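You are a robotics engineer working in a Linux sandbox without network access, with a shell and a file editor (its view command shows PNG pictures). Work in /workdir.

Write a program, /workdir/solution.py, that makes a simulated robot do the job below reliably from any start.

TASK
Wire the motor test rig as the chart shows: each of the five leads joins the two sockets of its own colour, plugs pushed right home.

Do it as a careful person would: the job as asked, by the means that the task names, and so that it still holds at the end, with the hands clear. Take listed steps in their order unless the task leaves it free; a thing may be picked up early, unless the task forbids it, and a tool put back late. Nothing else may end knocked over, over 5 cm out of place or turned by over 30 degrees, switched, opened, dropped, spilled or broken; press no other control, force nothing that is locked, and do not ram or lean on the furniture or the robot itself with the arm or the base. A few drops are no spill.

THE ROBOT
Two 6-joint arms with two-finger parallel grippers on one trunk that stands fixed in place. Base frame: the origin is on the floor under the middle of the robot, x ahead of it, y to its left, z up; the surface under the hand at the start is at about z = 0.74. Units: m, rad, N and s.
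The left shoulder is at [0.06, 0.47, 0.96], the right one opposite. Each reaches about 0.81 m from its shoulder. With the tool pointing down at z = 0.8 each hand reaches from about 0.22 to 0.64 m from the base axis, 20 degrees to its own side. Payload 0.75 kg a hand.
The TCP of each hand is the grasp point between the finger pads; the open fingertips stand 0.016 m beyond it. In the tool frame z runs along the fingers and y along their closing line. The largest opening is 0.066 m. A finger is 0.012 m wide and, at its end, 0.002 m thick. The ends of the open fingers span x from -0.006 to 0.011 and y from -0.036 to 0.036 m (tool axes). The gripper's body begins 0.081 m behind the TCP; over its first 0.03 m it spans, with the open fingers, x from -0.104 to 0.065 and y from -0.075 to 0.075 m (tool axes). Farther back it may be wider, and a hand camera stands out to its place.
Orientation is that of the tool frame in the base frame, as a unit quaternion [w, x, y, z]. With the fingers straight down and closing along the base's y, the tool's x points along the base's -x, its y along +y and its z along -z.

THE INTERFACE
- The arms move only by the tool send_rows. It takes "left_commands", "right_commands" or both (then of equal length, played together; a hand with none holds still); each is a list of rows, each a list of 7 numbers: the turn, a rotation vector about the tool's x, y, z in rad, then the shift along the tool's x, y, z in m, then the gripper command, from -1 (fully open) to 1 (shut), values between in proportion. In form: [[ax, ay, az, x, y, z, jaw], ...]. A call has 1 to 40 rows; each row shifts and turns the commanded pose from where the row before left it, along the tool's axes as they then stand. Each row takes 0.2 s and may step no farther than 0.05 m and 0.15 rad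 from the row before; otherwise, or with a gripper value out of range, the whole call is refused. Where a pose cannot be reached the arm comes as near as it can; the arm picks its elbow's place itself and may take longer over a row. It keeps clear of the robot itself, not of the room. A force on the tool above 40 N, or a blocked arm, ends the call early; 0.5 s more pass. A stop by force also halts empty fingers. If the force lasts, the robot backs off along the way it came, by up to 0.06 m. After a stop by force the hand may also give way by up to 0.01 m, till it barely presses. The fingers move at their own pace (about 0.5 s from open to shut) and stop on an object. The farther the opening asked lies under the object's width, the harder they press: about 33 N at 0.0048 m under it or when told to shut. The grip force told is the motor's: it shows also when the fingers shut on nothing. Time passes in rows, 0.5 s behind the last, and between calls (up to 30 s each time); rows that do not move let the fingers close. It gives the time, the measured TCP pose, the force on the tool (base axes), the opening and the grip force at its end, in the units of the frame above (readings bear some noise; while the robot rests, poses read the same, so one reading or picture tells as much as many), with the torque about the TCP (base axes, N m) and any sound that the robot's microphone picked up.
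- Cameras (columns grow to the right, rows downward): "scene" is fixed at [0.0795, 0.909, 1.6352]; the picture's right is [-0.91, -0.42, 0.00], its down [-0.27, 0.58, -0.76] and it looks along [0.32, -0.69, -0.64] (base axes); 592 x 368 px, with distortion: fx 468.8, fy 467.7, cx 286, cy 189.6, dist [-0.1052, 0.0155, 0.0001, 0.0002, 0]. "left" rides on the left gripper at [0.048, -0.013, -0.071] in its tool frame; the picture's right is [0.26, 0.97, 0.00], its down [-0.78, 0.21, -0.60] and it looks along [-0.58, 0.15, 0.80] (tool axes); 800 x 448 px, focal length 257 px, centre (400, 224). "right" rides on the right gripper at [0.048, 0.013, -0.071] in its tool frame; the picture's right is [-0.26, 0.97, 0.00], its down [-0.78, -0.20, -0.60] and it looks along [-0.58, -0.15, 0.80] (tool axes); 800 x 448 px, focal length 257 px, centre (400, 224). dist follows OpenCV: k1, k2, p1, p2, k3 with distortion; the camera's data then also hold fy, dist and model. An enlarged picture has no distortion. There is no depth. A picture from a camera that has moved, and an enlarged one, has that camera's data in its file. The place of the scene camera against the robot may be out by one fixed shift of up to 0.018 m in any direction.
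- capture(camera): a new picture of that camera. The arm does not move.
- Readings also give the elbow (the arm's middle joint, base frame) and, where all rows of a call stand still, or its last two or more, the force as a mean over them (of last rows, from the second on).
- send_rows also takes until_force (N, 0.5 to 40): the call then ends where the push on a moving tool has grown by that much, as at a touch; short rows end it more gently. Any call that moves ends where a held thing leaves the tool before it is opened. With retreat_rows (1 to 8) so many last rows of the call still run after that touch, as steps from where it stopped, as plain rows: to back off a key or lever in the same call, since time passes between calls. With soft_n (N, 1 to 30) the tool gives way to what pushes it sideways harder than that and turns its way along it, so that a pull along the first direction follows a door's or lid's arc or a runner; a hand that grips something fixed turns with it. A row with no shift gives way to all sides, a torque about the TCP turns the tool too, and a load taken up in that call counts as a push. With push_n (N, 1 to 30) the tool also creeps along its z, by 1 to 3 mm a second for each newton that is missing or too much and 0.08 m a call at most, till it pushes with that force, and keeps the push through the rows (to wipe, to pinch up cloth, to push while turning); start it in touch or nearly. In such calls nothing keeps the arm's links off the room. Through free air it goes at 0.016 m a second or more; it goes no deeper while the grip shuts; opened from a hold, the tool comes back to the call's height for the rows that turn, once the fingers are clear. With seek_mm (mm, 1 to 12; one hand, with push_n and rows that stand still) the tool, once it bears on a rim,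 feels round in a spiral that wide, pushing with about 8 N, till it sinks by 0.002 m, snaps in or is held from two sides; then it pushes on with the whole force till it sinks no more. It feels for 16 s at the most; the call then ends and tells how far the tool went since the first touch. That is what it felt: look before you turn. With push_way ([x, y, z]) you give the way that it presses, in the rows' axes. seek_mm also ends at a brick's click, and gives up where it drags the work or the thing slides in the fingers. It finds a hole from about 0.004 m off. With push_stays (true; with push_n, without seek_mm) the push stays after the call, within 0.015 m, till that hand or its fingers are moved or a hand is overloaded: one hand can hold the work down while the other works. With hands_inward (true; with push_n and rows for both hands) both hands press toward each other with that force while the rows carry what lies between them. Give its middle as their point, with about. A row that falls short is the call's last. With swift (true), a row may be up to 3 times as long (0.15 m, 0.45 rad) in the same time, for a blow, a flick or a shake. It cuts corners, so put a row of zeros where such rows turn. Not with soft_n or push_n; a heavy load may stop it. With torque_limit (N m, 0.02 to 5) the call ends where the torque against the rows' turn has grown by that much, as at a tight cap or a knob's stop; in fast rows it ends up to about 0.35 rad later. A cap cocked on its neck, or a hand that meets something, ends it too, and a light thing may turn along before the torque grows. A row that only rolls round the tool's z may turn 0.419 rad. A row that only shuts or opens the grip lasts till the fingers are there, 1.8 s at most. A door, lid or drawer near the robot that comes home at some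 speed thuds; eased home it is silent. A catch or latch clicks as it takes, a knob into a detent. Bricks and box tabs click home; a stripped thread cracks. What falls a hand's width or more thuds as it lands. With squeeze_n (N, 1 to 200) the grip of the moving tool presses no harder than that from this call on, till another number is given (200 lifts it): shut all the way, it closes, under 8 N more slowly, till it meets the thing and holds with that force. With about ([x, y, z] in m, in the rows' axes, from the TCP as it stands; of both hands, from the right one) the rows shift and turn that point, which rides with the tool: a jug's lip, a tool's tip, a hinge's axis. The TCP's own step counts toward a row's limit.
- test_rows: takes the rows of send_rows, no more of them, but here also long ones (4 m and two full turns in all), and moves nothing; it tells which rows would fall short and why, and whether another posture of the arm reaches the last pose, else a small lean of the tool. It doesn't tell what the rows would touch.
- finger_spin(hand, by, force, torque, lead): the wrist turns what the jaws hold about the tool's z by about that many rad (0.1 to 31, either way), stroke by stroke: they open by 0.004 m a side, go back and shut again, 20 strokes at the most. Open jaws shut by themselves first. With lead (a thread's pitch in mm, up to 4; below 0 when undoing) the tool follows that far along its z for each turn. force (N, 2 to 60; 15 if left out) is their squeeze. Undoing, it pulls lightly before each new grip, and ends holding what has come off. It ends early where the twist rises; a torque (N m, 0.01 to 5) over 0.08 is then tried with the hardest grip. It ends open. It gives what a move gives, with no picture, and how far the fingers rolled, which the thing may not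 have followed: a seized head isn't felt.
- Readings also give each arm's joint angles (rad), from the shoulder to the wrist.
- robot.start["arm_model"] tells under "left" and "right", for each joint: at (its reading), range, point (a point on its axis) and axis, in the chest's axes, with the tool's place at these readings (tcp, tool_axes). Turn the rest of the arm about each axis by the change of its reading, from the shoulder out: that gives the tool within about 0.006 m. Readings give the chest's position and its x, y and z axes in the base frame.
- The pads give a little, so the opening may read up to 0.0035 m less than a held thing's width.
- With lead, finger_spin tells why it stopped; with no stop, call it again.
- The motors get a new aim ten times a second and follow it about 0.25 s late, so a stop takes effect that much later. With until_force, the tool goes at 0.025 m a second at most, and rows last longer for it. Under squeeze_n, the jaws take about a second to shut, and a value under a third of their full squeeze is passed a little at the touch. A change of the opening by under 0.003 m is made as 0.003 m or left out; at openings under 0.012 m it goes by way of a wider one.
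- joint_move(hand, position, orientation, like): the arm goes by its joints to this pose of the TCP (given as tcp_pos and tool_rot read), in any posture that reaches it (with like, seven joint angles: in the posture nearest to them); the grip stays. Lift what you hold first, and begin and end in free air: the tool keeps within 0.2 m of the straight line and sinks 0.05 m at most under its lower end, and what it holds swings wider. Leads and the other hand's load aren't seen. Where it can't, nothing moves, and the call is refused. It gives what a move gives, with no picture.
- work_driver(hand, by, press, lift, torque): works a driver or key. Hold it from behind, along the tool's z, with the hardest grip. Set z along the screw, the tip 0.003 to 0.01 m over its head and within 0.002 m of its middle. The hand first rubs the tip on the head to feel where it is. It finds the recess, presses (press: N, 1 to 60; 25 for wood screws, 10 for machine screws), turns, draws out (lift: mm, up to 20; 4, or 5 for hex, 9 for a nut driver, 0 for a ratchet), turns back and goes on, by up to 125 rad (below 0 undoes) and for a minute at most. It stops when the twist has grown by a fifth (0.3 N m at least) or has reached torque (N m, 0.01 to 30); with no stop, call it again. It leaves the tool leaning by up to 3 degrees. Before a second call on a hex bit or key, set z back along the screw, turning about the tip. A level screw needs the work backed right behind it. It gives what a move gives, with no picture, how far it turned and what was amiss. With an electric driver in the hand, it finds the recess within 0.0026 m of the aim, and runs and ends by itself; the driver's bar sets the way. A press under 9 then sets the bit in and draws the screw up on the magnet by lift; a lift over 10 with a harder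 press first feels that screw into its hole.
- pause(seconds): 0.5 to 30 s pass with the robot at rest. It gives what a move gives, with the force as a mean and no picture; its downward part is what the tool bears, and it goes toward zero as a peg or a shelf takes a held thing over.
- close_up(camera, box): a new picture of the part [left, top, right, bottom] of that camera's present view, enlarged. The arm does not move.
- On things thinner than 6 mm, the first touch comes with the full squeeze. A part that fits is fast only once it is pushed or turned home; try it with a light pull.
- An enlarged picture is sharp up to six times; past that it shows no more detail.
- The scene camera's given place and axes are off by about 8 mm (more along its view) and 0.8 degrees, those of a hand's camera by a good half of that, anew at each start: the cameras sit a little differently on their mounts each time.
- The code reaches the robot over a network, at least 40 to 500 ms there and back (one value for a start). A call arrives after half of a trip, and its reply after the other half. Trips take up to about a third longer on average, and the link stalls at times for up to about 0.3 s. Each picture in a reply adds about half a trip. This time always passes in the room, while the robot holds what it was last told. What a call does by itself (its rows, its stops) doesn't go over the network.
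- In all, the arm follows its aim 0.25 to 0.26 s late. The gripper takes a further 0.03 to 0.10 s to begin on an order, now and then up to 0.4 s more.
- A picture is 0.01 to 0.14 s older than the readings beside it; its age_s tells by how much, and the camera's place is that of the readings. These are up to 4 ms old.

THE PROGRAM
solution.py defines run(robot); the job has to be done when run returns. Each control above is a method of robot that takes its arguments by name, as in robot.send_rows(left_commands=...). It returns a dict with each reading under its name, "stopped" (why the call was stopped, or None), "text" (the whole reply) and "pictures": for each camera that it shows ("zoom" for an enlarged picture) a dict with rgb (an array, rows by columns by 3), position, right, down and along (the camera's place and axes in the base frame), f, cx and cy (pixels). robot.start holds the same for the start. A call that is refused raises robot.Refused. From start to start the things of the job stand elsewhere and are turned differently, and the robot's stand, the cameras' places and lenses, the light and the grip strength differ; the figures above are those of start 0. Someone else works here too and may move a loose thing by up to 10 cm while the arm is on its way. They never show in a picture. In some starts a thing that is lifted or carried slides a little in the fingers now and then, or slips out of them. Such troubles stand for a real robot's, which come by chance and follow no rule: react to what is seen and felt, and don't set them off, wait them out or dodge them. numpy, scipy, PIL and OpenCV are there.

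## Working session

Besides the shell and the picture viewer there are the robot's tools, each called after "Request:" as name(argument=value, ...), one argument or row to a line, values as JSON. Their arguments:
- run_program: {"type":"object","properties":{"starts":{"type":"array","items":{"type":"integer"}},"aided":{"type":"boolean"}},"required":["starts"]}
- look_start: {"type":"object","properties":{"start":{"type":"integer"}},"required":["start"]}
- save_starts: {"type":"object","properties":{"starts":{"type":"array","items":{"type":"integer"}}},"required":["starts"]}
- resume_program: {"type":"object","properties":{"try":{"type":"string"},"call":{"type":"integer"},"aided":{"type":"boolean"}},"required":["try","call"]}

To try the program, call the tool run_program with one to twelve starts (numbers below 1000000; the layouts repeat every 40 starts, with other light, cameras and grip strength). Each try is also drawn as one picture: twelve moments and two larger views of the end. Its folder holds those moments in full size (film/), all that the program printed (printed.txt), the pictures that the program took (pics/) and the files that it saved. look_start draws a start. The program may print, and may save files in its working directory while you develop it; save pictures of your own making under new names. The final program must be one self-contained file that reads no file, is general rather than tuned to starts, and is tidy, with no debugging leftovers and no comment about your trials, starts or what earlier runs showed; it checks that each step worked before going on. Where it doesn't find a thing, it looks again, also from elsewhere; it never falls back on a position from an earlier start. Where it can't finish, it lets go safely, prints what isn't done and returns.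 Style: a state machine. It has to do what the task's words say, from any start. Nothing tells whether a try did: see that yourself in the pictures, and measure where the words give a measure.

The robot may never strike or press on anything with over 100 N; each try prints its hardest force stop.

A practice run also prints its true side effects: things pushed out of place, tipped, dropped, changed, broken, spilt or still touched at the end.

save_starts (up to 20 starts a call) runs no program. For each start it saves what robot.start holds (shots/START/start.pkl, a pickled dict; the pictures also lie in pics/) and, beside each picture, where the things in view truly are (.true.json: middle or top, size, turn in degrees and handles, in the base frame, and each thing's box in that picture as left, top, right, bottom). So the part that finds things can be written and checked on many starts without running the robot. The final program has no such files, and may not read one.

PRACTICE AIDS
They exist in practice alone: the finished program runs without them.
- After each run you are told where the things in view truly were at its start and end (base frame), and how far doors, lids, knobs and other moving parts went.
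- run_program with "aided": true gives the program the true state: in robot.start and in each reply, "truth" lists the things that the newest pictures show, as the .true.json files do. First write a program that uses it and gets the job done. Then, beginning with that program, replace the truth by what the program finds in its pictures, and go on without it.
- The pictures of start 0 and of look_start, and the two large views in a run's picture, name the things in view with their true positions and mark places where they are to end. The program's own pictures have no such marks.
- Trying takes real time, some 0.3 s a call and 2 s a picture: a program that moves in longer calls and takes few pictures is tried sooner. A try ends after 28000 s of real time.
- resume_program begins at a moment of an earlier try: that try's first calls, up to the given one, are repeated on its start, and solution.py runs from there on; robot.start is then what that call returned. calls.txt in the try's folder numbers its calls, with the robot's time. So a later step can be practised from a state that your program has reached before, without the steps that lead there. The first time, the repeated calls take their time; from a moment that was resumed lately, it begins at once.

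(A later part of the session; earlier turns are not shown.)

```bash
cd /workdir && sed -n 1300,1640p tmp/final_solution.py
```

```text
                costs += 8 * np.maximum(unit(goals - places + 1e-6)[:, 0] - 0.6, 0) * (places != middle).any(1)
        return goals, costs

    def fetch(self, cord, costs, ends, snags, views):
        """How to draw a lead to a better place by its cord, whose points have these costs: (arm, pinch, goal).
        `ends` are its plugs, as (middle, length of cord from it to each point, socket). The ends have to be
        drawn past the points numbered in `snags`."""
        choices, best = [], (NEVER / 2, None)
        for i in np.nonzero(costs < NEVER)[0]:
            goals, hauls = self.hauls(cord[i], [(middle, lengths[i], k) for middle, lengths, k in ends], views)
            for j in snags:
                length = (CORD_LENGTHS if j < i else CORD_LENGTHS[::-1])[i]
                hauls += 70 / len(snags) * np.maximum(length + 0.05 - np.linalg.norm(goals - cord[j], axis=1), 0)
            choices.append((costs[i] + hauls.min(), i, goals, costs[i] + hauls))
        for least, i, goals, totals in sorted(choices, key=lambda choice: choice[0]):
            along = np.arctan2(*(cord[i + 1] - cord[i - 1])[1::-1])
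            for askew, tilt, back, arm in itertools.product(
                    (0, 25, -25, 50, -50), (15, 28, 40), (0, 180), self.station.arms.values()):
                cost = 0.0008 * (askew ** 2 + (tilt - 15) ** 2)
                if least + cost < best[0]:
                    pinch = pinch_on(cord[i], along + (askew + back) * DEG, tilt * DEG)
                    cost += self.strain(arm, pinch, self.above(pinch, HOVER))
                for j in np.argsort(totals):
                    if totals[j] + cost >= best[0]:
                        break
                    goal = shifted(pinch, goals[j] - cord[i])
                    if arm.ease(goal) > 0.15 and self.room(goal) > 0.003:
                        best = (totals[j] + cost, (arm, pinch, goal))
        return best[1]

    def resting_place(self, arm, k, others):
        """Where this arm can lay down its plug so that it can be taken on to socket `k`: the plug's frame."""
        seat_costs, best = self.seat_costs(k), (NEVER, None)
        mates = [self.station.socket(m)[:3, 3] for m in self.station.seated if SOCKETS[m][0] == SOCKETS[k][0]]
        for back, y, heading in itertools.product((0.1, 0.14, 0.18), np.arange(-0.36, 0.33, 0.04), (-45, 0, 45)):
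            plug = self.station.rig @ plug_frame([-back, y, PLUG_RADIUS - SOCKET_HEIGHT], heading * DEG)
            tool, middle = plug @ grip_on(TILTS[0], 0), middle_of(plug)
            cost = 5 * np.linalg.norm(tool[:3, 3] - arm.pose[:3, 3]) + 0.5 * gap(tool, arm.pose)[1]
            cost += sum(100 * max(0, 0.06 - np.linalg.norm(middle_of(other) - middle)) for other in others)
            cost += sum(100 * max(0, np.linalg.norm(mate - 0.04 * X - middle) - CORD + 0.08) for mate in mates) + self.awkward(middle, k)
            if cost + seat_costs.min() < best[0]:
                cost += self.strain(arm, tool, self.above(tool, HOVER))
            if cost + seat_costs.min() < best[0]:
                cost += (self.pick_costs(plug) + seat_costs).min()
                best = min(best, (cost, plug), key=lambda choice: choice[0])
        return best[1]


# ---------------------------------------------------------------- what lies on the bench

LOOK_DISTANCE, LOOK_SIZE = 0.22, 0.085
LANDMARKS = np.array([[0.016, 0, 0], [-0.015, 0.009, 0], [-0.015, -0.009, 0], [-0.045, 0, 0]])
FOOTPRINT = box(np.arange(-0.002, 0.0111, 0.001), (-0.012, -0.0105, -0.009, -0.0075, 0.0075, 0.009, 0.0105, 0.012), [-0.003])
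PLUG_TOP = box(np.arange(-0.029, 0, 0.001), (-0.003, -0.0015, 0, 0.0015, 0.003), [0.002])


class Lying:
    """A plug on the bench. `crowding` tells, for each of BACKS, how much lies where the fingers would go;
    it is `buried` if another lead lies over it."""

    def __init__(self, colour, plug, merit=1.0, view=None):
        self.colour, self.frame, self.merit = colour, plug, merit
        self.middle, self.fresh = middle_of(plug), True
        self.crowding, self.buried = np.zeros(len(BACKS)), False
        if view:
            self.crowding = covered([view], colour, apply(plug, FOOTPRINT - np.outer(BACKS, X)[:, None])).mean(1)
            self.buried = covered([view], colour, apply(plug, PLUG_TOP)).mean() > 0.06


class Bench:
    """The loose plugs, as last seen, and which lead lies over which."""

    def __init__(self, station):
        self.station, self.plugs, self.layers = station, [], None

    def loose(self, colour):
        return [plug for plug in self.plugs if plug.colour == colour]

    def missing(self, colour):
        return len(self.loose(colour)) < len(self.station.open_sockets(colour))

    def near(self, old, reach):
        """The freshly seen plug that is the same as an old one, or None."""
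        plugs = [plug for plug in self.loose(old.colour) if plug.fresh and np.linalg.norm(plug.middle - old.middle) < reach]
        return plugs[0] if plugs else None

    def forget(self, plug):
        self.plugs = [other for other in self.plugs if other is not plug]

    def over(self, colour):
        return [upper for lower, upper in self.layers if lower == colour]

    def disturb(self):
        self.layers = None
        for plug in self.plugs:
            plug.fresh = False

    def read(self, view, point, reach, trust=0.08):
        """Take in what a picture shows within `reach` of a point, with some `trust` in the plugs known
        to lie there. Gives it with the rig masked."""
        station = self.station
        view = view.without([apply(station.rig, solid) for solid in RIG_SOLIDS] + station.seated_solids(), 0.0)
        area = (point[0] - reach, point[0] + reach, point[1] - reach, point[1] + reach)
        shown = [plug for plug in self.plugs if view.shows(apply(plug.frame, LANDMARKS)).mean() > 0.5
                 and abs(plug.middle - point).max() < reach - 0.02]
        self.plugs = [plug for plug in self.plugs if plug not in shown or not view.shows(apply(plug.frame, LANDMARKS)).all()]
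        for colour in filter(station.open_sockets, COLOURS):
            known = [fit_lying(view, colour, self.flat(plug.frame)) for plug in shown if plug.colour == colour]
            found = lying_plugs(view, colour, station.table + PLUG_RADIUS, area)
            for plug, merit in distinct(found + [(plug, merit + trust) for plug, merit in known]):
                if merit > 0.68:
                    self.note(Lying(colour, plug, merit, view))
        return view

    def flat(self, plug):
        """This plug's frame, level on the bench."""
        return plug_frame([*plug[:2, 3], self.station.table + PLUG_RADIUS], heading_of(plug))

    def note(self, new):
        same = [plug for plug in self.loose(new.colour) if np.linalg.norm(plug.middle - new.middle) < 0.02]
        if all(not plug.fresh or plug.merit < new.merit + 0.1 for plug in same):
            self.plugs = [plug for plug in self.plugs if plug not in same] + [new]
        ranked = sorted(self.loose(new.colour), key=lambda plug: -plug.merit - 0.15 * plug.fresh)
        self.plugs = [plug for plug in self.plugs if plug not in ranked[len(self.station.open_sockets(new.colour)):]]

    def look_at(self, point, turn=0.0, scale=1.0):
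        point = point + max(0.0, BODY_FRONT + 0.035 - point[0]) * X
        arm = self.station.view_from_above(point, LOOK_DISTANCE * scale, turn)
        return self.read(self.station.look(arm, point, LOOK_SIZE * scale), point, 0.17 * scale)

    def overlook(self):
        """See how the leads cross in the middle, where the supply leads and the motor leads meet."""
        view = self.look_at(apply(self.station.rig, [-0.12, 0.02, -SOCKET_HEIGHT]), scale=1.6)
        self.layers = {(lower, upper) for lower, upper, _ in crossings(view, self.station.table)}

    def cord(self, colour, plug, views):
        """Look along a plug's cord. Gives its points, how well each is seen, and the pictures."""
        views, point = list(views), apply(plug, -0.1 * X)
        for _ in range(4):
            views.append(self.look_at(np.r_[point[:2], self.station.table]))
            cord, seen = follow_cord(views, colour, plug, self.station.table)
            hidden = ndimage.minimum_filter1d(~np.any([view.shows(cord) for view in views], axis=0), 5)[12:-12]
            if not hidden.any():
                break
            point = cord[16 + hidden.argmax()]
        return cord, seen, views

    def spots(self):
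        """Points from which the whole bench in front of the rig is seen, in an order that is short to go."""
        rows = self.station.rig[0, 3] - np.array([0.04, 0.14, 0.24])
        return [np.array([x, y, self.station.table]) for n, y in enumerate((-0.36, -0.18, 0, 0.18, 0.36))
                for x in rows[::(-1) ** n]]


# ---------------------------------------------------------------- the job

CARRY_HEIGHT = SOCKET_HEIGHT + 0.048
HOME, MOST_PRESSES, MOST_PULL = 0.0011, 4, 20
SIGHT_BIAS = np.array([0.0006, 0, -0.0005])
MISS_OFFSETS = np.array([[0, 0, 0], [0, 0, 0], [0, 0, 2], [0, 0, -2], [0, 2, 0], [0, -2, 0]]) / 1000
SPANS = {"blue": ("yellow", "green"), "red": ("black",)}
MOST_PICKS, MOST_TROUBLES, PATIENCE = 70, 25, 5
ROCKS = [np.outer([0.6, 1, 1, 0, -1, -1, -1, 0, 0.5, 0], way) for way in np.diag([0, 0.05, 0.05, 0, 6, 6])[[1, 2, 5, 4, 1]]]
STILL = np.zeros((1, 6))
SIDES = np.array([0, 60, -60]) * DEG


# A way to go on with a plug. It is `cramped` if the hand has hardly room or reach for it, `tangled` if other
# leads would catch on it. With `relay` it is laid down on the way.
Option = collections.namedtuple("Option", "cost cramped tangled plug k arm tilt relay")


class Job:
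    """The state machine. Each state does one step, checks it, and gives the next state."""

    def __init__(self, robot):
        self.robot, self.station = robot, Station(robot)
        self.bench, self.planner = Bench(self.station), Planner(self.station)
        self.colour = self.arm = self.plug = self.tilt = self.relay = self.k = None
        self.held = self.roll = self.socket = self.bias = None
        self.picks = self.troubles = self.misses = self.pushes = self.checks = 0
        self.failures = {colour: np.zeros((len(HANDS), len(TILTS))) for colour in COLOURS}
        self.efforts, self.looks, self.presses = (collections.Counter() for _ in range(3))
        self.last_seen, self.unsure, self.proud, self.pinched = {}, set(), set(), []

    def run(self):
        state = self.survey
        while state:
            try:
                state = state()
            except (Trouble, self.robot.Refused) as trouble:
                print(f"{state.__name__}: {trouble}")
                self.troubles += 1
                state = self.recover if state != self.finish else None

    # ---- finding things

    def survey(self):
        for arm in self.station.arms.values():
            self.arm = arm
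            if not self.station.survey(arm):
                raise Trouble("the rig isn't seen well")
        return self.scan

    def scan(self):
        for spot in self.bench.spots():
            if any(map(self.bench.missing, COLOURS)):
                self.bench.look_at(spot)
        return self.choose

    def search(self):
        """Look for a plug, first where one was last seen, and each time from another side."""
        near = self.last_seen.get(self.colour, self.station.rig[:3, 3])
        for spot in sorted(self.bench.spots(), key=lambda spot: np.linalg.norm(spot - near)):
            self.bench.look_at(spot, SIDES[self.efforts[self.colour] // 2 % len(SIDES)])
            if not self.bench.missing(self.colour):
                return self.choose
        self.efforts[self.colour] += 1
        self.plug = None
        return self.fetch

    # ---- choosing

    def choose(self):
        if self.picks > MOST_PICKS or self.troubles > MOST_TROUBLES:
            return self.finish
        if self.unsure:
            return self.check
        if self.bench.layers is None:
            self.bench.overlook()
        options = sorted(map(self.option, self.bench.plugs), key=lambda option: option.cost)
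        best = options[0] if options and options[0].cost < NEVER / 2 else None
        hopeful = [colour for colour in COLOURS if self.efforts[colour] < PATIENCE * (1 if best else 2)]
        for self.colour in filter(self.bench.missing, hopeful):
            return self.search
        for option in options:
            hindrance = best and (option.tangled and option.plug.colour == best.plug.colour
                                  or option is not best and blocks(best.k, self.on_rig(option.plug)))
            if option.plug.colour in hopeful and (option.cramped or hindrance):
                return self.adopt(option, self.fetch)
        if best:
            return self.adopt(best, self.take)
        self.checks += 1
        self.unsure = set(self.station.seated if self.checks == 1 else ())
        return self.check if self.unsure else self.finish

    def adopt(self, option, state):
        """Go on with an option, unless its plug has to be looked at again first."""
        *_, self.plug, self.k, self.arm, self.tilt, self.relay = option
        self.colour = self.plug.colour
        self.last_seen[self.colour] = self.plug.middle
        if self.plug.fresh:
            return state
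        self.bench.look_at(self.plug.middle)
        self.bench.forget(self.plug)
        return self.choose

    def on_rig(self, plug):
        return apply(inverse(self.station.rig), plug.middle)

    def target(self, plug):
        """The socket for a plug: of a lead's two, the left one goes to the left."""
        mates = [other.middle[1] for other in self.bench.loose(plug.colour) if other is not plug]
        leftmost = plug.middle[1] > mates[0] if mates else plug.frame[1, 0] > 0
        return self.station.open_sockets(plug.colour)[0 if leftmost else -1]

    def option(self, plug):
        """The best way to go on with a plug."""
        planner, k, failures = self.planner, self.target(plug), self.failures[plug.colour]
        picks, seats = planner.pick_costs(plug.frame), planner.seat_costs(k)
        relay = (picks + failures).min() + seats.min() + 5 < (picks + failures + seats).min()
        cost, arm, tilt = planner.hold(picks + failures + (seats.min() + 5 if relay else seats))
        tangled = planner.trapped(plug.middle, k) or plug.buried or failures.min() > 2
        tangled = tangled or any(self.links(plug.colour, upper) for upper in self.bench.over(plug.colour))
        cost += 5 * tangled + 10 * plug.crowding.min() + self.turn_cost(plug, k)
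        return Option(cost, picks.min() > 7, tangled, plug, k, arm, tilt, relay)

    def links(self, lower, upper):
        """Whether a loose lead has to be drawn out from under another before it is begun."""
        return foreign(lower, upper) and len(self.station.open_sockets(upper)) < len(self.station.open_sockets(lower)) == 2

    def turn_cost(self, plug, k):
        """What it costs to seat this plug before the others. A lead that is begun is finished. Else those near
        the rig go first, inner before outer ones, upper before lower ones, and such as shut no other plug in."""
        open_sockets, depth = self.station.open_sockets, -self.on_rig(plug)[0]
        if len(open_sockets(plug.colour)) == 1:
            return -20
        cost = 4 * depth - 70 * max(0, 0.09 - depth) + 7 * any(map(open_sockets, SPANS.get(plug.colour, ())))
        cost += 3 * sum(bool(open_sockets(upper)) for upper in self.bench.over(plug.colour))
        for other in self.bench.plugs:
            if other is not plug:
                cost += 3 * blocks(k, self.on_rig(other)) + 2 * traps(plug.colour, self.on_rig(other), self.target(other))
        return cost

    def mates(self, colour, plug):
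        """The other plug of a lead, where it is known: a list of one (frame, socket) or none."""
        loose = [(other.frame, self.target(other)) for other in self.bench.loose(colour) if other is not plug]
        return (loose + [(self.station.socket(k), k) for k in self.station.seated if SOCKETS[k][0] == colour])[:1]

    def fail(self):
        """Make the hold that has just failed, and the like of it, dearer for this lead."""
        costs = self.failures[self.colour]
        costs += 0.7
        costs[HANDS.index(self.arm.hand)] += 0.5 + 1.5 * (TILTS == self.tilt)

    # ---- drawing a plug out by its cord

    def plan_fetch(self):
        """Follow the cord from the chosen plug or, if that isn't found, from its mate: (arm, pinch, goal) or None."""
        station, bench, colour = self.station, self.bench, self.colour
        views = [bench.look_at(self.plug.middle)] if self.plug else []
        self.plug = self.plug and bench.near(self.plug, 0.025)
        mates = self.mates(colour, self.plug)
        if not self.plug and (not mates or not bench.missing(colour)):
            return None
        cord, seen, views = bench.cord(colour, self.plug.frame if self.plug else mates[0][0], views)
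        if not self.plug:
            cord, seen = cord[::-1], seen[::-1]
            self.k = next(k for k in station.open_sockets(colour) if k != mates[0][1])
        lengths, partner = CORD_LENGTHS, next(k for k, socket in enumerate(SOCKETS) if socket[0] == colour and k != self.k)
        ends = [(cord[0], lengths, self.k), (middle_of(mates[0][0]) if mates else cord[-1], lengths[::-1], partner)]
        hooks = [np.linalg.norm((cord - point)[:, :2], axis=1) for view in views
                 for lower, upper, point in crossings(view, station.table) if lower == colour and self.links(lower, upper)]
        snags = [apart.argmin() for apart in hooks if apart.min() < 0.02] or [0]
        usable = (ndimage.minimum_filter1d(seen, 3, mode="constant") > 0.5) & (cord[:, 2] < station.table + 0.012)
        usable &= (np.arange(len(cord)) % 2 == self.efforts[colour] % 2) & (cord[:, 0] > station.rig[0, 3] - BENCH_DEPTH + 0.012)
        on_plug = np.minimum(lengths, lengths[::-1]) < 0.038
        costs = np.where(usable, 8 * lengths + 6 * on_plug + 25 * clutter(views, colour, cord, 0.016), NEVER)
        costs += sum(3 * (np.linalg.norm(cord - point, axis=1) < 0.025) for point in self.pinched)
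        return self.planner.fetch(cord, costs, ends, snags, views)

    def fetch(self):
        """Pinch the cord of a plug that can't be taken where it lies, and draw it into the open."""
        station, above = self.station, self.planner.above
        self.efforts[self.colour] += 1
        self.failures[self.colour] *= 0.4
        plan = self.plan_fetch()
        if plan is None:
            return self.choose
        arm, pinch, goal = plan
        self.arm, arm.opening = arm, NARROW
```

```bash
cd /workdir && sed -n 1640,1935p tmp/final_solution.py
```

```text
        self.arm, arm.opening = arm, NARROW
        self.picks += 1
        self.pinched.append(apply(pinch, HEEL))
        station.travel(arm, above(pinch, HOVER))
        for height in (0.035, 0.022, 0.013, 0.006, 0.0005, -0.003):
            station.track(arm, above(pinch, height))
        station.grip(arm, 0)
        if arm.width < 0.0115:
            corner = shifted(pinch, (goal - pinch)[0, 3] * X)
            station.move(arm, above(pinch, 0.035), shifted(corner, 0.045 * Z), shifted(goal, 0.045 * Z),
                         step=0.015, until_force=MOST_PULL)
            station.move(arm, shifted(goal, 0.012 * Z), step=0.015)
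            self.bench.plugs = [plug for plug in self.bench.plugs if plug.colour != self.colour]
            self.last_seen[self.colour] = (pinch[:3, 3] + goal[:3, 3]) / 2
        return self.let_go

    # ---- taking a plug

    def holding(self):
        return self.arm.opening == 0 and self.arm.width > 0.006

    def find_again(self):
        """Look closely at the chosen plug. False if it no longer lies there."""
        old = self.plug
        self.bench.disturb()
        self.bench.read(self.station.look(self.arm, old.middle, 0.04), old.middle, 0.05, 0.2)
        self.bench.forget(old)
        self.plug = self.bench.near(old, 0.012)
        return self.plug and gap(self.plug.frame, old.frame)[1] < 0.25

    def take(self):
        station, arm = self.station, self.arm
        self.picks += 1
        roll = self.planner.pick(arm, self.plug.frame, self.tilt)[1]

        def over(height, back=BACKS[0]):
            return self.planner.above(self.bench.flat(self.plug.frame) @ grip_on(self.tilt, roll, back), height)

        arm.opening = NARROW
        station.travel(arm, over(HOVER))
        station.track(arm, over(0.035), rest=2)
        if not self.find_again():
            self.fail()
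            return self.choose
        if self.plug.buried and self.efforts[self.colour] < PATIENCE:
            return self.fetch
        order = np.roll(np.arange(len(BACKS)), int(self.failures[self.colour].min() / 0.69))
        back = BACKS[np.argmin(self.plug.crowding + 0.02 * order)]
        for height in (0.022, 0.013, 0.006):
            station.track(arm, over(height, back))
        station.track(arm, over(-0.002, back), learn=0)
        station.grip(arm, 0)
        self.held = inverse(grip_on(self.tilt, 0, back))
        off = (inverse(arm.pose @ self.held) @ self.bench.flat(self.plug.frame))[:3, 3]
        self.held = self.held @ frame(p=np.clip(off * [1, 0, 1], -0.004, 0.004))
        if not 0.008 < arm.width < 0.0115:
            self.fail()
            return self.let_go
        self.bench.forget(self.plug)
        self.misses, self.pushes, self.bias = 0, 0, SIGHT_BIAS
        return self.lift

    def let_go(self):
        """Open the fingers a little and draw the hand up."""
        self.station.grip(self.arm, NARROW + 0.003)
        self.station.move(self.arm, shifted(self.arm.pose, 0.012 * Z), self.planner.above(self.arm.pose, 0.07))
        self.bench.disturb()
        return self.choose

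    def lift(self):
        station, arm = self.station, self.arm
        self.bench.disturb()
        above = raised(arm.pose, station.table + CARRY_HEIGHT)
        away = min(0, station.rig[0, 3] - 0.085 - above[0, 3])
        toward = np.clip(station.socket(self.k)[1, 3] - above[1, 3], away, -away)
        station.move(arm, self.planner.above(arm.pose, 0.055), shifted(above, [away, toward, 0]), step=0.02)
        if not self.holding():
            raise Trouble("the plug slipped out")
        return self.lay_down if self.relay else self.carry

    def lowered(self, pose):
        """This pose, so low that the fingers or the held plug nearly touch the bench."""
        points = np.vstack([apply(self.held, np.vstack(PARTS))] + finger_solids(NARROW))
        return shifted(pose, (self.station.table + 0.003 - apply(pose, points)[:, 2].min()) * Z)

    def lower(self):
        goal = self.lowered(self.arm.pose)
        self.station.move(self.arm, shifted(goal, 0.025 * Z), step=0.02)
        for height in (0.012, 0.004, 0):
            self.station.track(self.arm, shifted(goal, height * Z))

    def lay_down(self):
        """Put the plug where it can be taken well, by this hand or the other."""
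        station, arm = self.station, self.arm
        place = self.planner.resting_place(arm, self.k, [plug.frame for plug in self.bench.plugs])
        if place is not None:
            height = station.table + CARRY_HEIGHT
            station.move(arm, raised(arm.pose, height), raised(place @ grip_on(TILTS[0], 0), height), step=0.02)
        self.lower()
        self.bench.note(Lying(self.colour, arm.pose @ self.held))
        return self.let_go

    # ---- plugging it in

    def aim(self, depth, aside=0 * X, turn=0 * X):
        """The tool's pose with the pin's tip so deep in the socket."""
        plug = frame(rot(X * self.roll), (depth - PIN_LENGTH) * X + aside - self.bias)
        return self.socket @ frame(rot(turn)) @ plug @ inverse(self.held)

    def tip(self):
        return apply(inverse(self.socket) @ self.arm.pose @ self.held, PIN_LENGTH * X) + self.bias

    def bear(self, depth, aside, force, sways=STILL):
        """Push along the socket. Each of the `sways` turns the plug about the mouth and adds a force."""
        R, mouth = self.socket[:3, :3], self.socket[:3, 3]
        self.station.steer(self.arm, [self.arm.leading(self.aim(depth, aside, sway[:3]), R @ (force * X + sway[3:]), mouth)
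                                      for sway in sways], 1)

    def carry(self):
        station, arm = self.station, self.arm
        cost, self.roll = self.planner.seat(arm, self.k, self.held)
        if cost > 15 or self.misses >= len(MISS_OFFSETS):
            self.fail()
            return self.lay_down
        self.socket = station.socket(self.k)
        start = self.aim(-0.05)
        if gap(arm.pose, start)[0] > 0.035:
            height = station.table + CARRY_HEIGHT
            station.move(arm, raised(arm.pose, height), raised(start, height), step=0.02)
        station.move(arm, start, self.aim(-0.033), step=0.015)
        return self.line_up

    def line_up(self):
        """Short of the socket, see where it is and how the plug sits in the fingers."""
        station, arm, before = self.station, self.arm, self.held
        station.track(arm, self.aim(-0.025))
        station.track(arm, self.aim(-0.019), rest=3)
        if not self.holding():
            raise Trouble("the plug slipped out")
        self.socket = station.sight_rig(arm) @ frame(p=SOCKET_POINTS[self.k])
        view = station.look(arm, apply(arm.pose @ before, -0.01 * X), 0.032)
        held, share = held_plug(view, self.colour, arm.pose, before)
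        if share > 0.45:
            self.held = held
        if share <= 0.45 and self.failures[self.colour].min() < 2:
            self.misses += 2
            return self.back_off
        if np.linalg.norm(self.tip() + 0.019 * X) > 0.008 or gap(before, self.held)[1] > 0.12:
            return self.back_off
        return self.enter

    def back_off(self):
        self.misses += 1
        self.station.move(self.arm, self.arm.pose @ frame(p=-0.03 * self.held[:3, 0]), step=0.01)
        return self.carry

    def enter(self):
        """Lead the pin into the hole with a light push."""
        station, arm, aside = self.station, self.arm, MISS_OFFSETS[self.misses]
        for depth in (-0.012, -0.007, -0.004, -0.003, -0.0025):
            station.track(arm, self.aim(depth, aside))
            if depth > -0.005 and np.linalg.norm((self.tip() - aside)[1:]) < 0.001:
                break
        for depth, force in ((0, 0), (0.002, 1), (0.003, 4), (0.004, 7), (0.004, 9)):
            self.bear(depth, aside, force)
            if self.tip()[0] > 0.003:
                return self.push
        ray = unit(self.tip() - apply(inverse(self.socket), (arm.pose @ arm.camera)[:3, 3]))
        self.bias = self.bias - np.clip(self.tip()[0], -0.003, 0.003) * ray / max(ray[0], 0.5)
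        self.bear(0, aside, 0)
        return self.back_off

    def push(self):
        """Push straight on, harder and harder, till the plug snaps home; where it binds, rock it."""
        station, arm = self.station, self.arm
        aside, station.heard, most = self.tip() * [0, 1, 1], "", 0
        self.pushes += 1
        try:
            for force, sways in [(force, STILL) for force in (7, 11, 14, 17, 20)] + [(20, rock) for rock in ROCKS]:
                most = min(force, most + (32 - np.linalg.norm(arm.force)) / 2) if force > 11 else force
                self.bear(self.tip()[0] + 0.001, aside, most, sways)
                if "snap" in station.heard or self.tip()[0] > PIN_LENGTH + 0.006:
                    break
            if "snap" in station.heard:
                self.bear(self.tip()[0] + 0.001, aside, most)
            self.bear(self.tip()[0], aside, 0)
        except Trouble as trouble:
            print(f"push: {trouble}")
        if "snap" in station.heard or not self.holding() or self.tip()[0] > 0.014:
            return self.release
        if self.tip()[0] < 0.007 and self.k not in station.seated:
            return self.back_off
        return self.regrip if self.pushes < 3 else self.release

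    def regrip(self):
        """Let a half-way plug straighten itself in its socket, and take it again."""
        self.station.grip(self.arm, NARROW)
        self.station.track(self.arm, self.aim(self.tip()[0] - 0.001), learn=0)
        self.station.grip(self.arm, 0)
        return self.push if self.holding() else self.release

    def release(self):
        station, arm = self.station, self.arm
        station.seated += [self.k] * (self.k not in station.seated)
        self.unsure, self.checks = self.unsure | {self.k}, 0
        station.grip(arm, NARROW + 0.003)
        station.move(arm, arm.pose @ frame(p=-0.06 * Z), step=0.015, rest=3)
        return self.judge(arm, self.k)

    def judge(self, arm, k):
        """See whether a socket has its plug right home, and give the state that follows from it."""
        station, colour = self.station, SOCKETS[k][0]
        out, clear = station.inspect(arm, k)
        self.looks[k] += 1
        if not clear and self.looks[k] < len(SIDES):
            return self.check
        self.unsure.discard(k)
        self.proud.discard(k)
        self.colour, self.looks[k] = colour, 0
        if out is None:
            station.seated.remove(k)
            self.failures[colour] += 0.7
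            self.last_seen[colour] = station.socket(k)[:3, 3]
        elif out > HOME:
            self.proud.add(k)
            if self.presses[k] < MOST_PRESSES:
                self.k, self.plug = k, Lying(colour, station.socket(k) @ frame(p=-out * X))
                return self.take_in_socket
        else:
            self.failures[colour] *= 0
            self.efforts[colour] = 0
        return self.choose

    def take_in_socket(self):
        """Grip a plug that sticks in its socket short of home."""
        station = self.station
        self.picks, self.pushes = self.picks + 1, 0
        self.presses[self.k] += 1
        self.unsure.add(self.k)
        _, arm, self.tilt = self.planner.hold(self.planner.seat_costs(self.k) + self.failures[self.colour])
        self.arm, self.held = arm, inverse(grip_on(self.tilt, 0, BACKS[1]))
        self.fail()
        self.roll, self.socket, self.bias = self.planner.seat(arm, self.k, self.held)[1], station.socket(self.k), 0 * X
        depth = apply(inverse(self.socket) @ self.plug.frame, PIN_LENGTH * X)[0]
        arm.opening = NARROW + 0.003
        station.travel(arm, self.aim(depth - 0.025, 0.04 * Z))
        for step in (0.6, 0.35, 0.15, 0):
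            station.track(arm, self.aim(depth - 0.025 * step, 0.04 * step * Z))
        station.grip(arm, 0)
        return self.push if self.holding() else self.release

    def check(self):
        """Look at the sockets that aren't known to be right."""
        k = max(sorted(self.unsure), key=self.looks.__getitem__)
        self.arm = self.station.view_from_above(apply(self.station.socket(k), -0.02 * X), 0.16, SIDES[self.looks[k]])
        return self.judge(self.arm, k)

    # ---- when things go wrong, and the end

    def recover(self):
        """Let go of the plug where it does no harm, and bring the arms back to their parking places."""
        station, arm = self.station, self.arm
        if self.troubles > MOST_TROUBLES + 3:
            return self.finish
        self.bench.disturb()
        if self.colour:
            self.fail()
        if arm.opening == 0:
            self.last_seen[self.colour] = arm.pose[:3, 3]
            try:
                if self.holding() and arm.pose[0, 3] < station.rig[0, 3] - 0.04:
                    self.lower()
            finally:
                station.grip(arm, NARROW + 0.003)
        for arm in station.arms.values():
            if gap(arm.pose, park_pose(arm))[0] > 0.05:
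                station.move(arm, raised(arm.pose, TRAVEL_HEIGHT), step=0.02)
                station.reset(arm)
        return self.choose if self.picks else self.survey

    def finish(self):
        for k, (colour, label, _) in enumerate(SOCKETS):
            if k not in self.station.seated:
                print(f"not done: socket {k + 1} from the left ({colour}, {label}) has no plug")
            elif k in self.proud | self.unsure:
                print(f"not done: the plug in socket {k + 1} from the left ({colour}, {label}) isn't seen to be right home")
        for arm in self.station.arms.values():
            arm.opening = max(arm.opening, NARROW)
            self.station.park(arm)


def run(robot):
    Job(robot).run()
```

```bash
cd /workdir && cp tmp/final_solution.py tmp/final_before_wrap.py && cat tmp/final.py && cat tmp/ed.py && awk 'length>120 {print FILENAME":"FNR": "$0}' src/*.py
```

```text
import ast,glob,re
src=''.join(open(f).read() for f in sorted(glob.glob('/workdir/src/*.py')))
drop=set()
for node in ast.walk(ast.parse(src)):
    if isinstance(node,ast.Expr) and isinstance(node.value,ast.Call) and getattr(node.value.func,'id','')=='trace':
        drop|=set(range(node.lineno,node.end_lineno+1))
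out='\n'.join(l for n,l in enumerate(src.split('\n'),1) if n not in drop)
ast.parse(out)
assert not re.search(r'\btrace\b|\bmm\(|tell_held',out)
open('/workdir/tmp/final_solution.py','w').write(out)
print(len(out.split('\n')),'lines; longest',max(map(len,out.split('\n'))))
# unused locals and arguments
for f in ast.walk(ast.parse(out)):
    if isinstance(f,ast.FunctionDef):
        names=[n for n in ast.walk(f) if isinstance(n,ast.Name)]
        loaded={n.id for n in names if isinstance(n.ctx,ast.Load)}
        un={n.id for n in names if isinstance(n.ctx,ast.Store)}|{a.arg for a in f.args.args}
        un-=loaded|{'_','self'}
        if un: print('unused in',f.name,un)
t=ast.parse(out)
tops={n.name for n in t.body if isinstance(n,(ast.FunctionDef,ast.ClassDef))}|{x.id for n in t.body if isinstance(n,ast.Assign) for g in n.targets for x in ast.walk(g) if isinstance(x,ast.Name)}
used={n.id for n in ast.walk(t) if isinstance(n,ast.Name) and isinstance(n.ctx,ast.Load)}
print('unused top',tops-used)
attrs={n.attr for n in ast.walk(t) if isinstance(n,ast.Attribute) and isinstance(n.ctx,ast.Load)}
print('unused methods',{m.name for c in t.body if isinstance(c,ast.ClassDef) for m in c.body if isinstance(m,ast.FunctionDef)}-attrs)
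print('unread attrs',{n.attr for n in ast.walk(t) if isinstance(n,ast.Attribute) and isinstance(n.ctx,ast.Store)}-attrs)
def edit(p,*pairs):
    p='/workdir/src/'+p; s=open(p).read()
    for a,b in pairs:
        assert s.count(a)==1,(p,a,s.count(a))
        s=s.replace(a,b)
    open(p,'w').write(s)
def between(p,a,b,new):
    p='/workdir/src/'+p; s=open(p).read(); i=s.index(a); j=s.index(b,i) if b else len(s)
    open(p,'w').write(s[:i]+new+s[j:])
src/00_head.py:108:         other.zeros, other.tool, other.base = errors[:6], self.tool @ nudge(errors[6:12]), self.base @ nudge(errors[12:])
src/15_fingers.py:54:             x, _ = refine(lambda x: ((view.project(points, nudge(x) @ mount) - target) * normal).sum(1)[found] * 6 / reach,
src/20_rig.py:140:         fall = sample(image, shifts + uv - 1.5 * step * normal, np.nan) - sample(image, shifts + uv + 1.5 * step * normal, np.nan)
src/30_plug.py:160:     falls = [sample(view.channel(name), uv - side) - sample(view.channel(name), uv + side) for name in (colour, "yellow")]
src/30_plug.py:190:     plug, share = fit_plug(view, colour, guess, [1e-3, 0.002, 0.04, 0.003, 0.0007, 0.0003], (0.002, 0.001, 0.0007), False)
src/35_cord.py:36:         seen = likeness_in(views, colour, ahead[:, None] + np.cross(Z, axes)[:, None] * [[-0.0014], [0], [0.0014]]).mean(1)
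src/40_arm.py:67:         ease = min((q - low).min(), (high - q).min(), q[2] - 0.4, q[4] - 0.15, max(x - 0.15, y * self.side - 0.22) / 0.15)
src/40_arm.py:95:         return camera, np.hstack(parts + [slopes(camera, F[:3, :3].T, F[:3, 3], F[:3, :3].T) for F in (tool, self.real.base)])
src/50_station.py:165:         for y, heading, distance in ((0, 20, 0.36), (0.1, 10, 0.3), (-0.05, 35, 0.3), (0.15, 0, 0.38), (0.05, 25, 0.42)):
src/50_station.py:176:             pose = frame(tool_axes(heading * DEG, tilt * DEG), [self.rig[0, 3] - back, y * arm.side, self.rig[2, 3] + up])
src/50_station.py:184:         trace("survey", sum(good), len(good), self.calibration.x[:4], mm(self.calibration.x[4 + 18 * HANDS.index(arm.hand):][:18]))
src/60_plan.py:103:         local, finished = apply(inverse(self.station.rig), points), itertools.filterfalse(self.station.open_sockets, COLOURS)
src/60_plan.py:156:         trace("  fetch cost", round(best[0], 1), "least", round(min([c[0] for c in choices] + [NEVER]), 1), len(choices))
src/60_plan.py:168:             cost += sum(100 * max(0, np.linalg.norm(mate - 0.04 * X - middle) - CORD + 0.08) for mate in mates) + self.awkward(middle, k)
src/70_bench.py:7: FOOTPRINT = box(np.arange(-0.002, 0.0111, 0.001), (-0.012, -0.0105, -0.009, -0.0075, 0.0075, 0.009, 0.0105, 0.012), [-0.003])
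src/70_bench.py:38:         plugs = [plug for plug in self.loose(old.colour) if plug.fresh and np.linalg.norm(plug.middle - old.middle) < reach]
src/70_bench.py:60:         self.plugs = [plug for plug in self.plugs if plug not in shown or not view.shows(apply(plug.frame, LANDMARKS)).all()]
src/80_job.py:11: ROCKS = [np.outer([0.6, 1, 1, 0, -1, -1, -1, 0, 0.5, 0], way) for way in np.diag([0, 0.05, 0.05, 0, 6, 6])[[1, 2, 5, 4, 1]]]
src/80_job.py:58:         trace("scan", [(p.colour, mm(p.middle[:2]), round(p.merit, 2), p.crowding.min().round(2)) for p in self.bench.plugs])
src/80_job.py:131:         return foreign(lower, upper) and len(self.station.open_sockets(upper)) < len(self.station.open_sockets(lower)) == 2
src/80_job.py:143:                 cost += 3 * blocks(k, self.on_rig(other)) + 2 * traps(plug.colour, self.on_rig(other), self.target(other))
src/80_job.py:171:         lengths, partner = CORD_LENGTHS, next(k for k, socket in enumerate(SOCKETS) if socket[0] == colour and k != self.k)
src/80_job.py:174:                  for lower, upper, point in crossings(view, station.table) if lower == colour and self.links(lower, upper)]
src/80_job.py:178:         usable &= (np.arange(len(cord)) % 2 == self.efforts[colour] % 2) & (cord[:, 0] > station.rig[0, 3] - BENCH_DEPTH + 0.012)
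src/80_job.py:201:         trace("  pinch", arm.hand, mm(pinch[:2, 3]), "heading", round(heading_of(pinch @ frame(rot(Y * np.pi))) / DEG), "tilt",
src/80_job.py:202:               round(np.arccos(-pinch[2, 2]) / DEG), "off", mm((arm.pose - pinch)[:3, 3]), "w", arm.width, "to", mm(goal[:2, 3]))
src/80_job.py:232:               arm.hand, round(self.tilt / DEG), round(roll / DEG), "relay" * int(self.relay), self.plug.crowding.round(2))
src/80_job.py:318:         self.station.steer(self.arm, [self.arm.leading(self.aim(depth, aside, sway[:3]), R @ (force * X + sway[3:]), mouth)
src/80_job.py:347:         trace("  line", tell_held(before, self.held), round(share, 2), "roll", round(self.roll / DEG), "tip", mm(self.tip()))
src/80_job.py:495:                 print(f"not done: the plug in socket {k + 1} from the left ({colour}, {label}) isn't seen to be right home")
```

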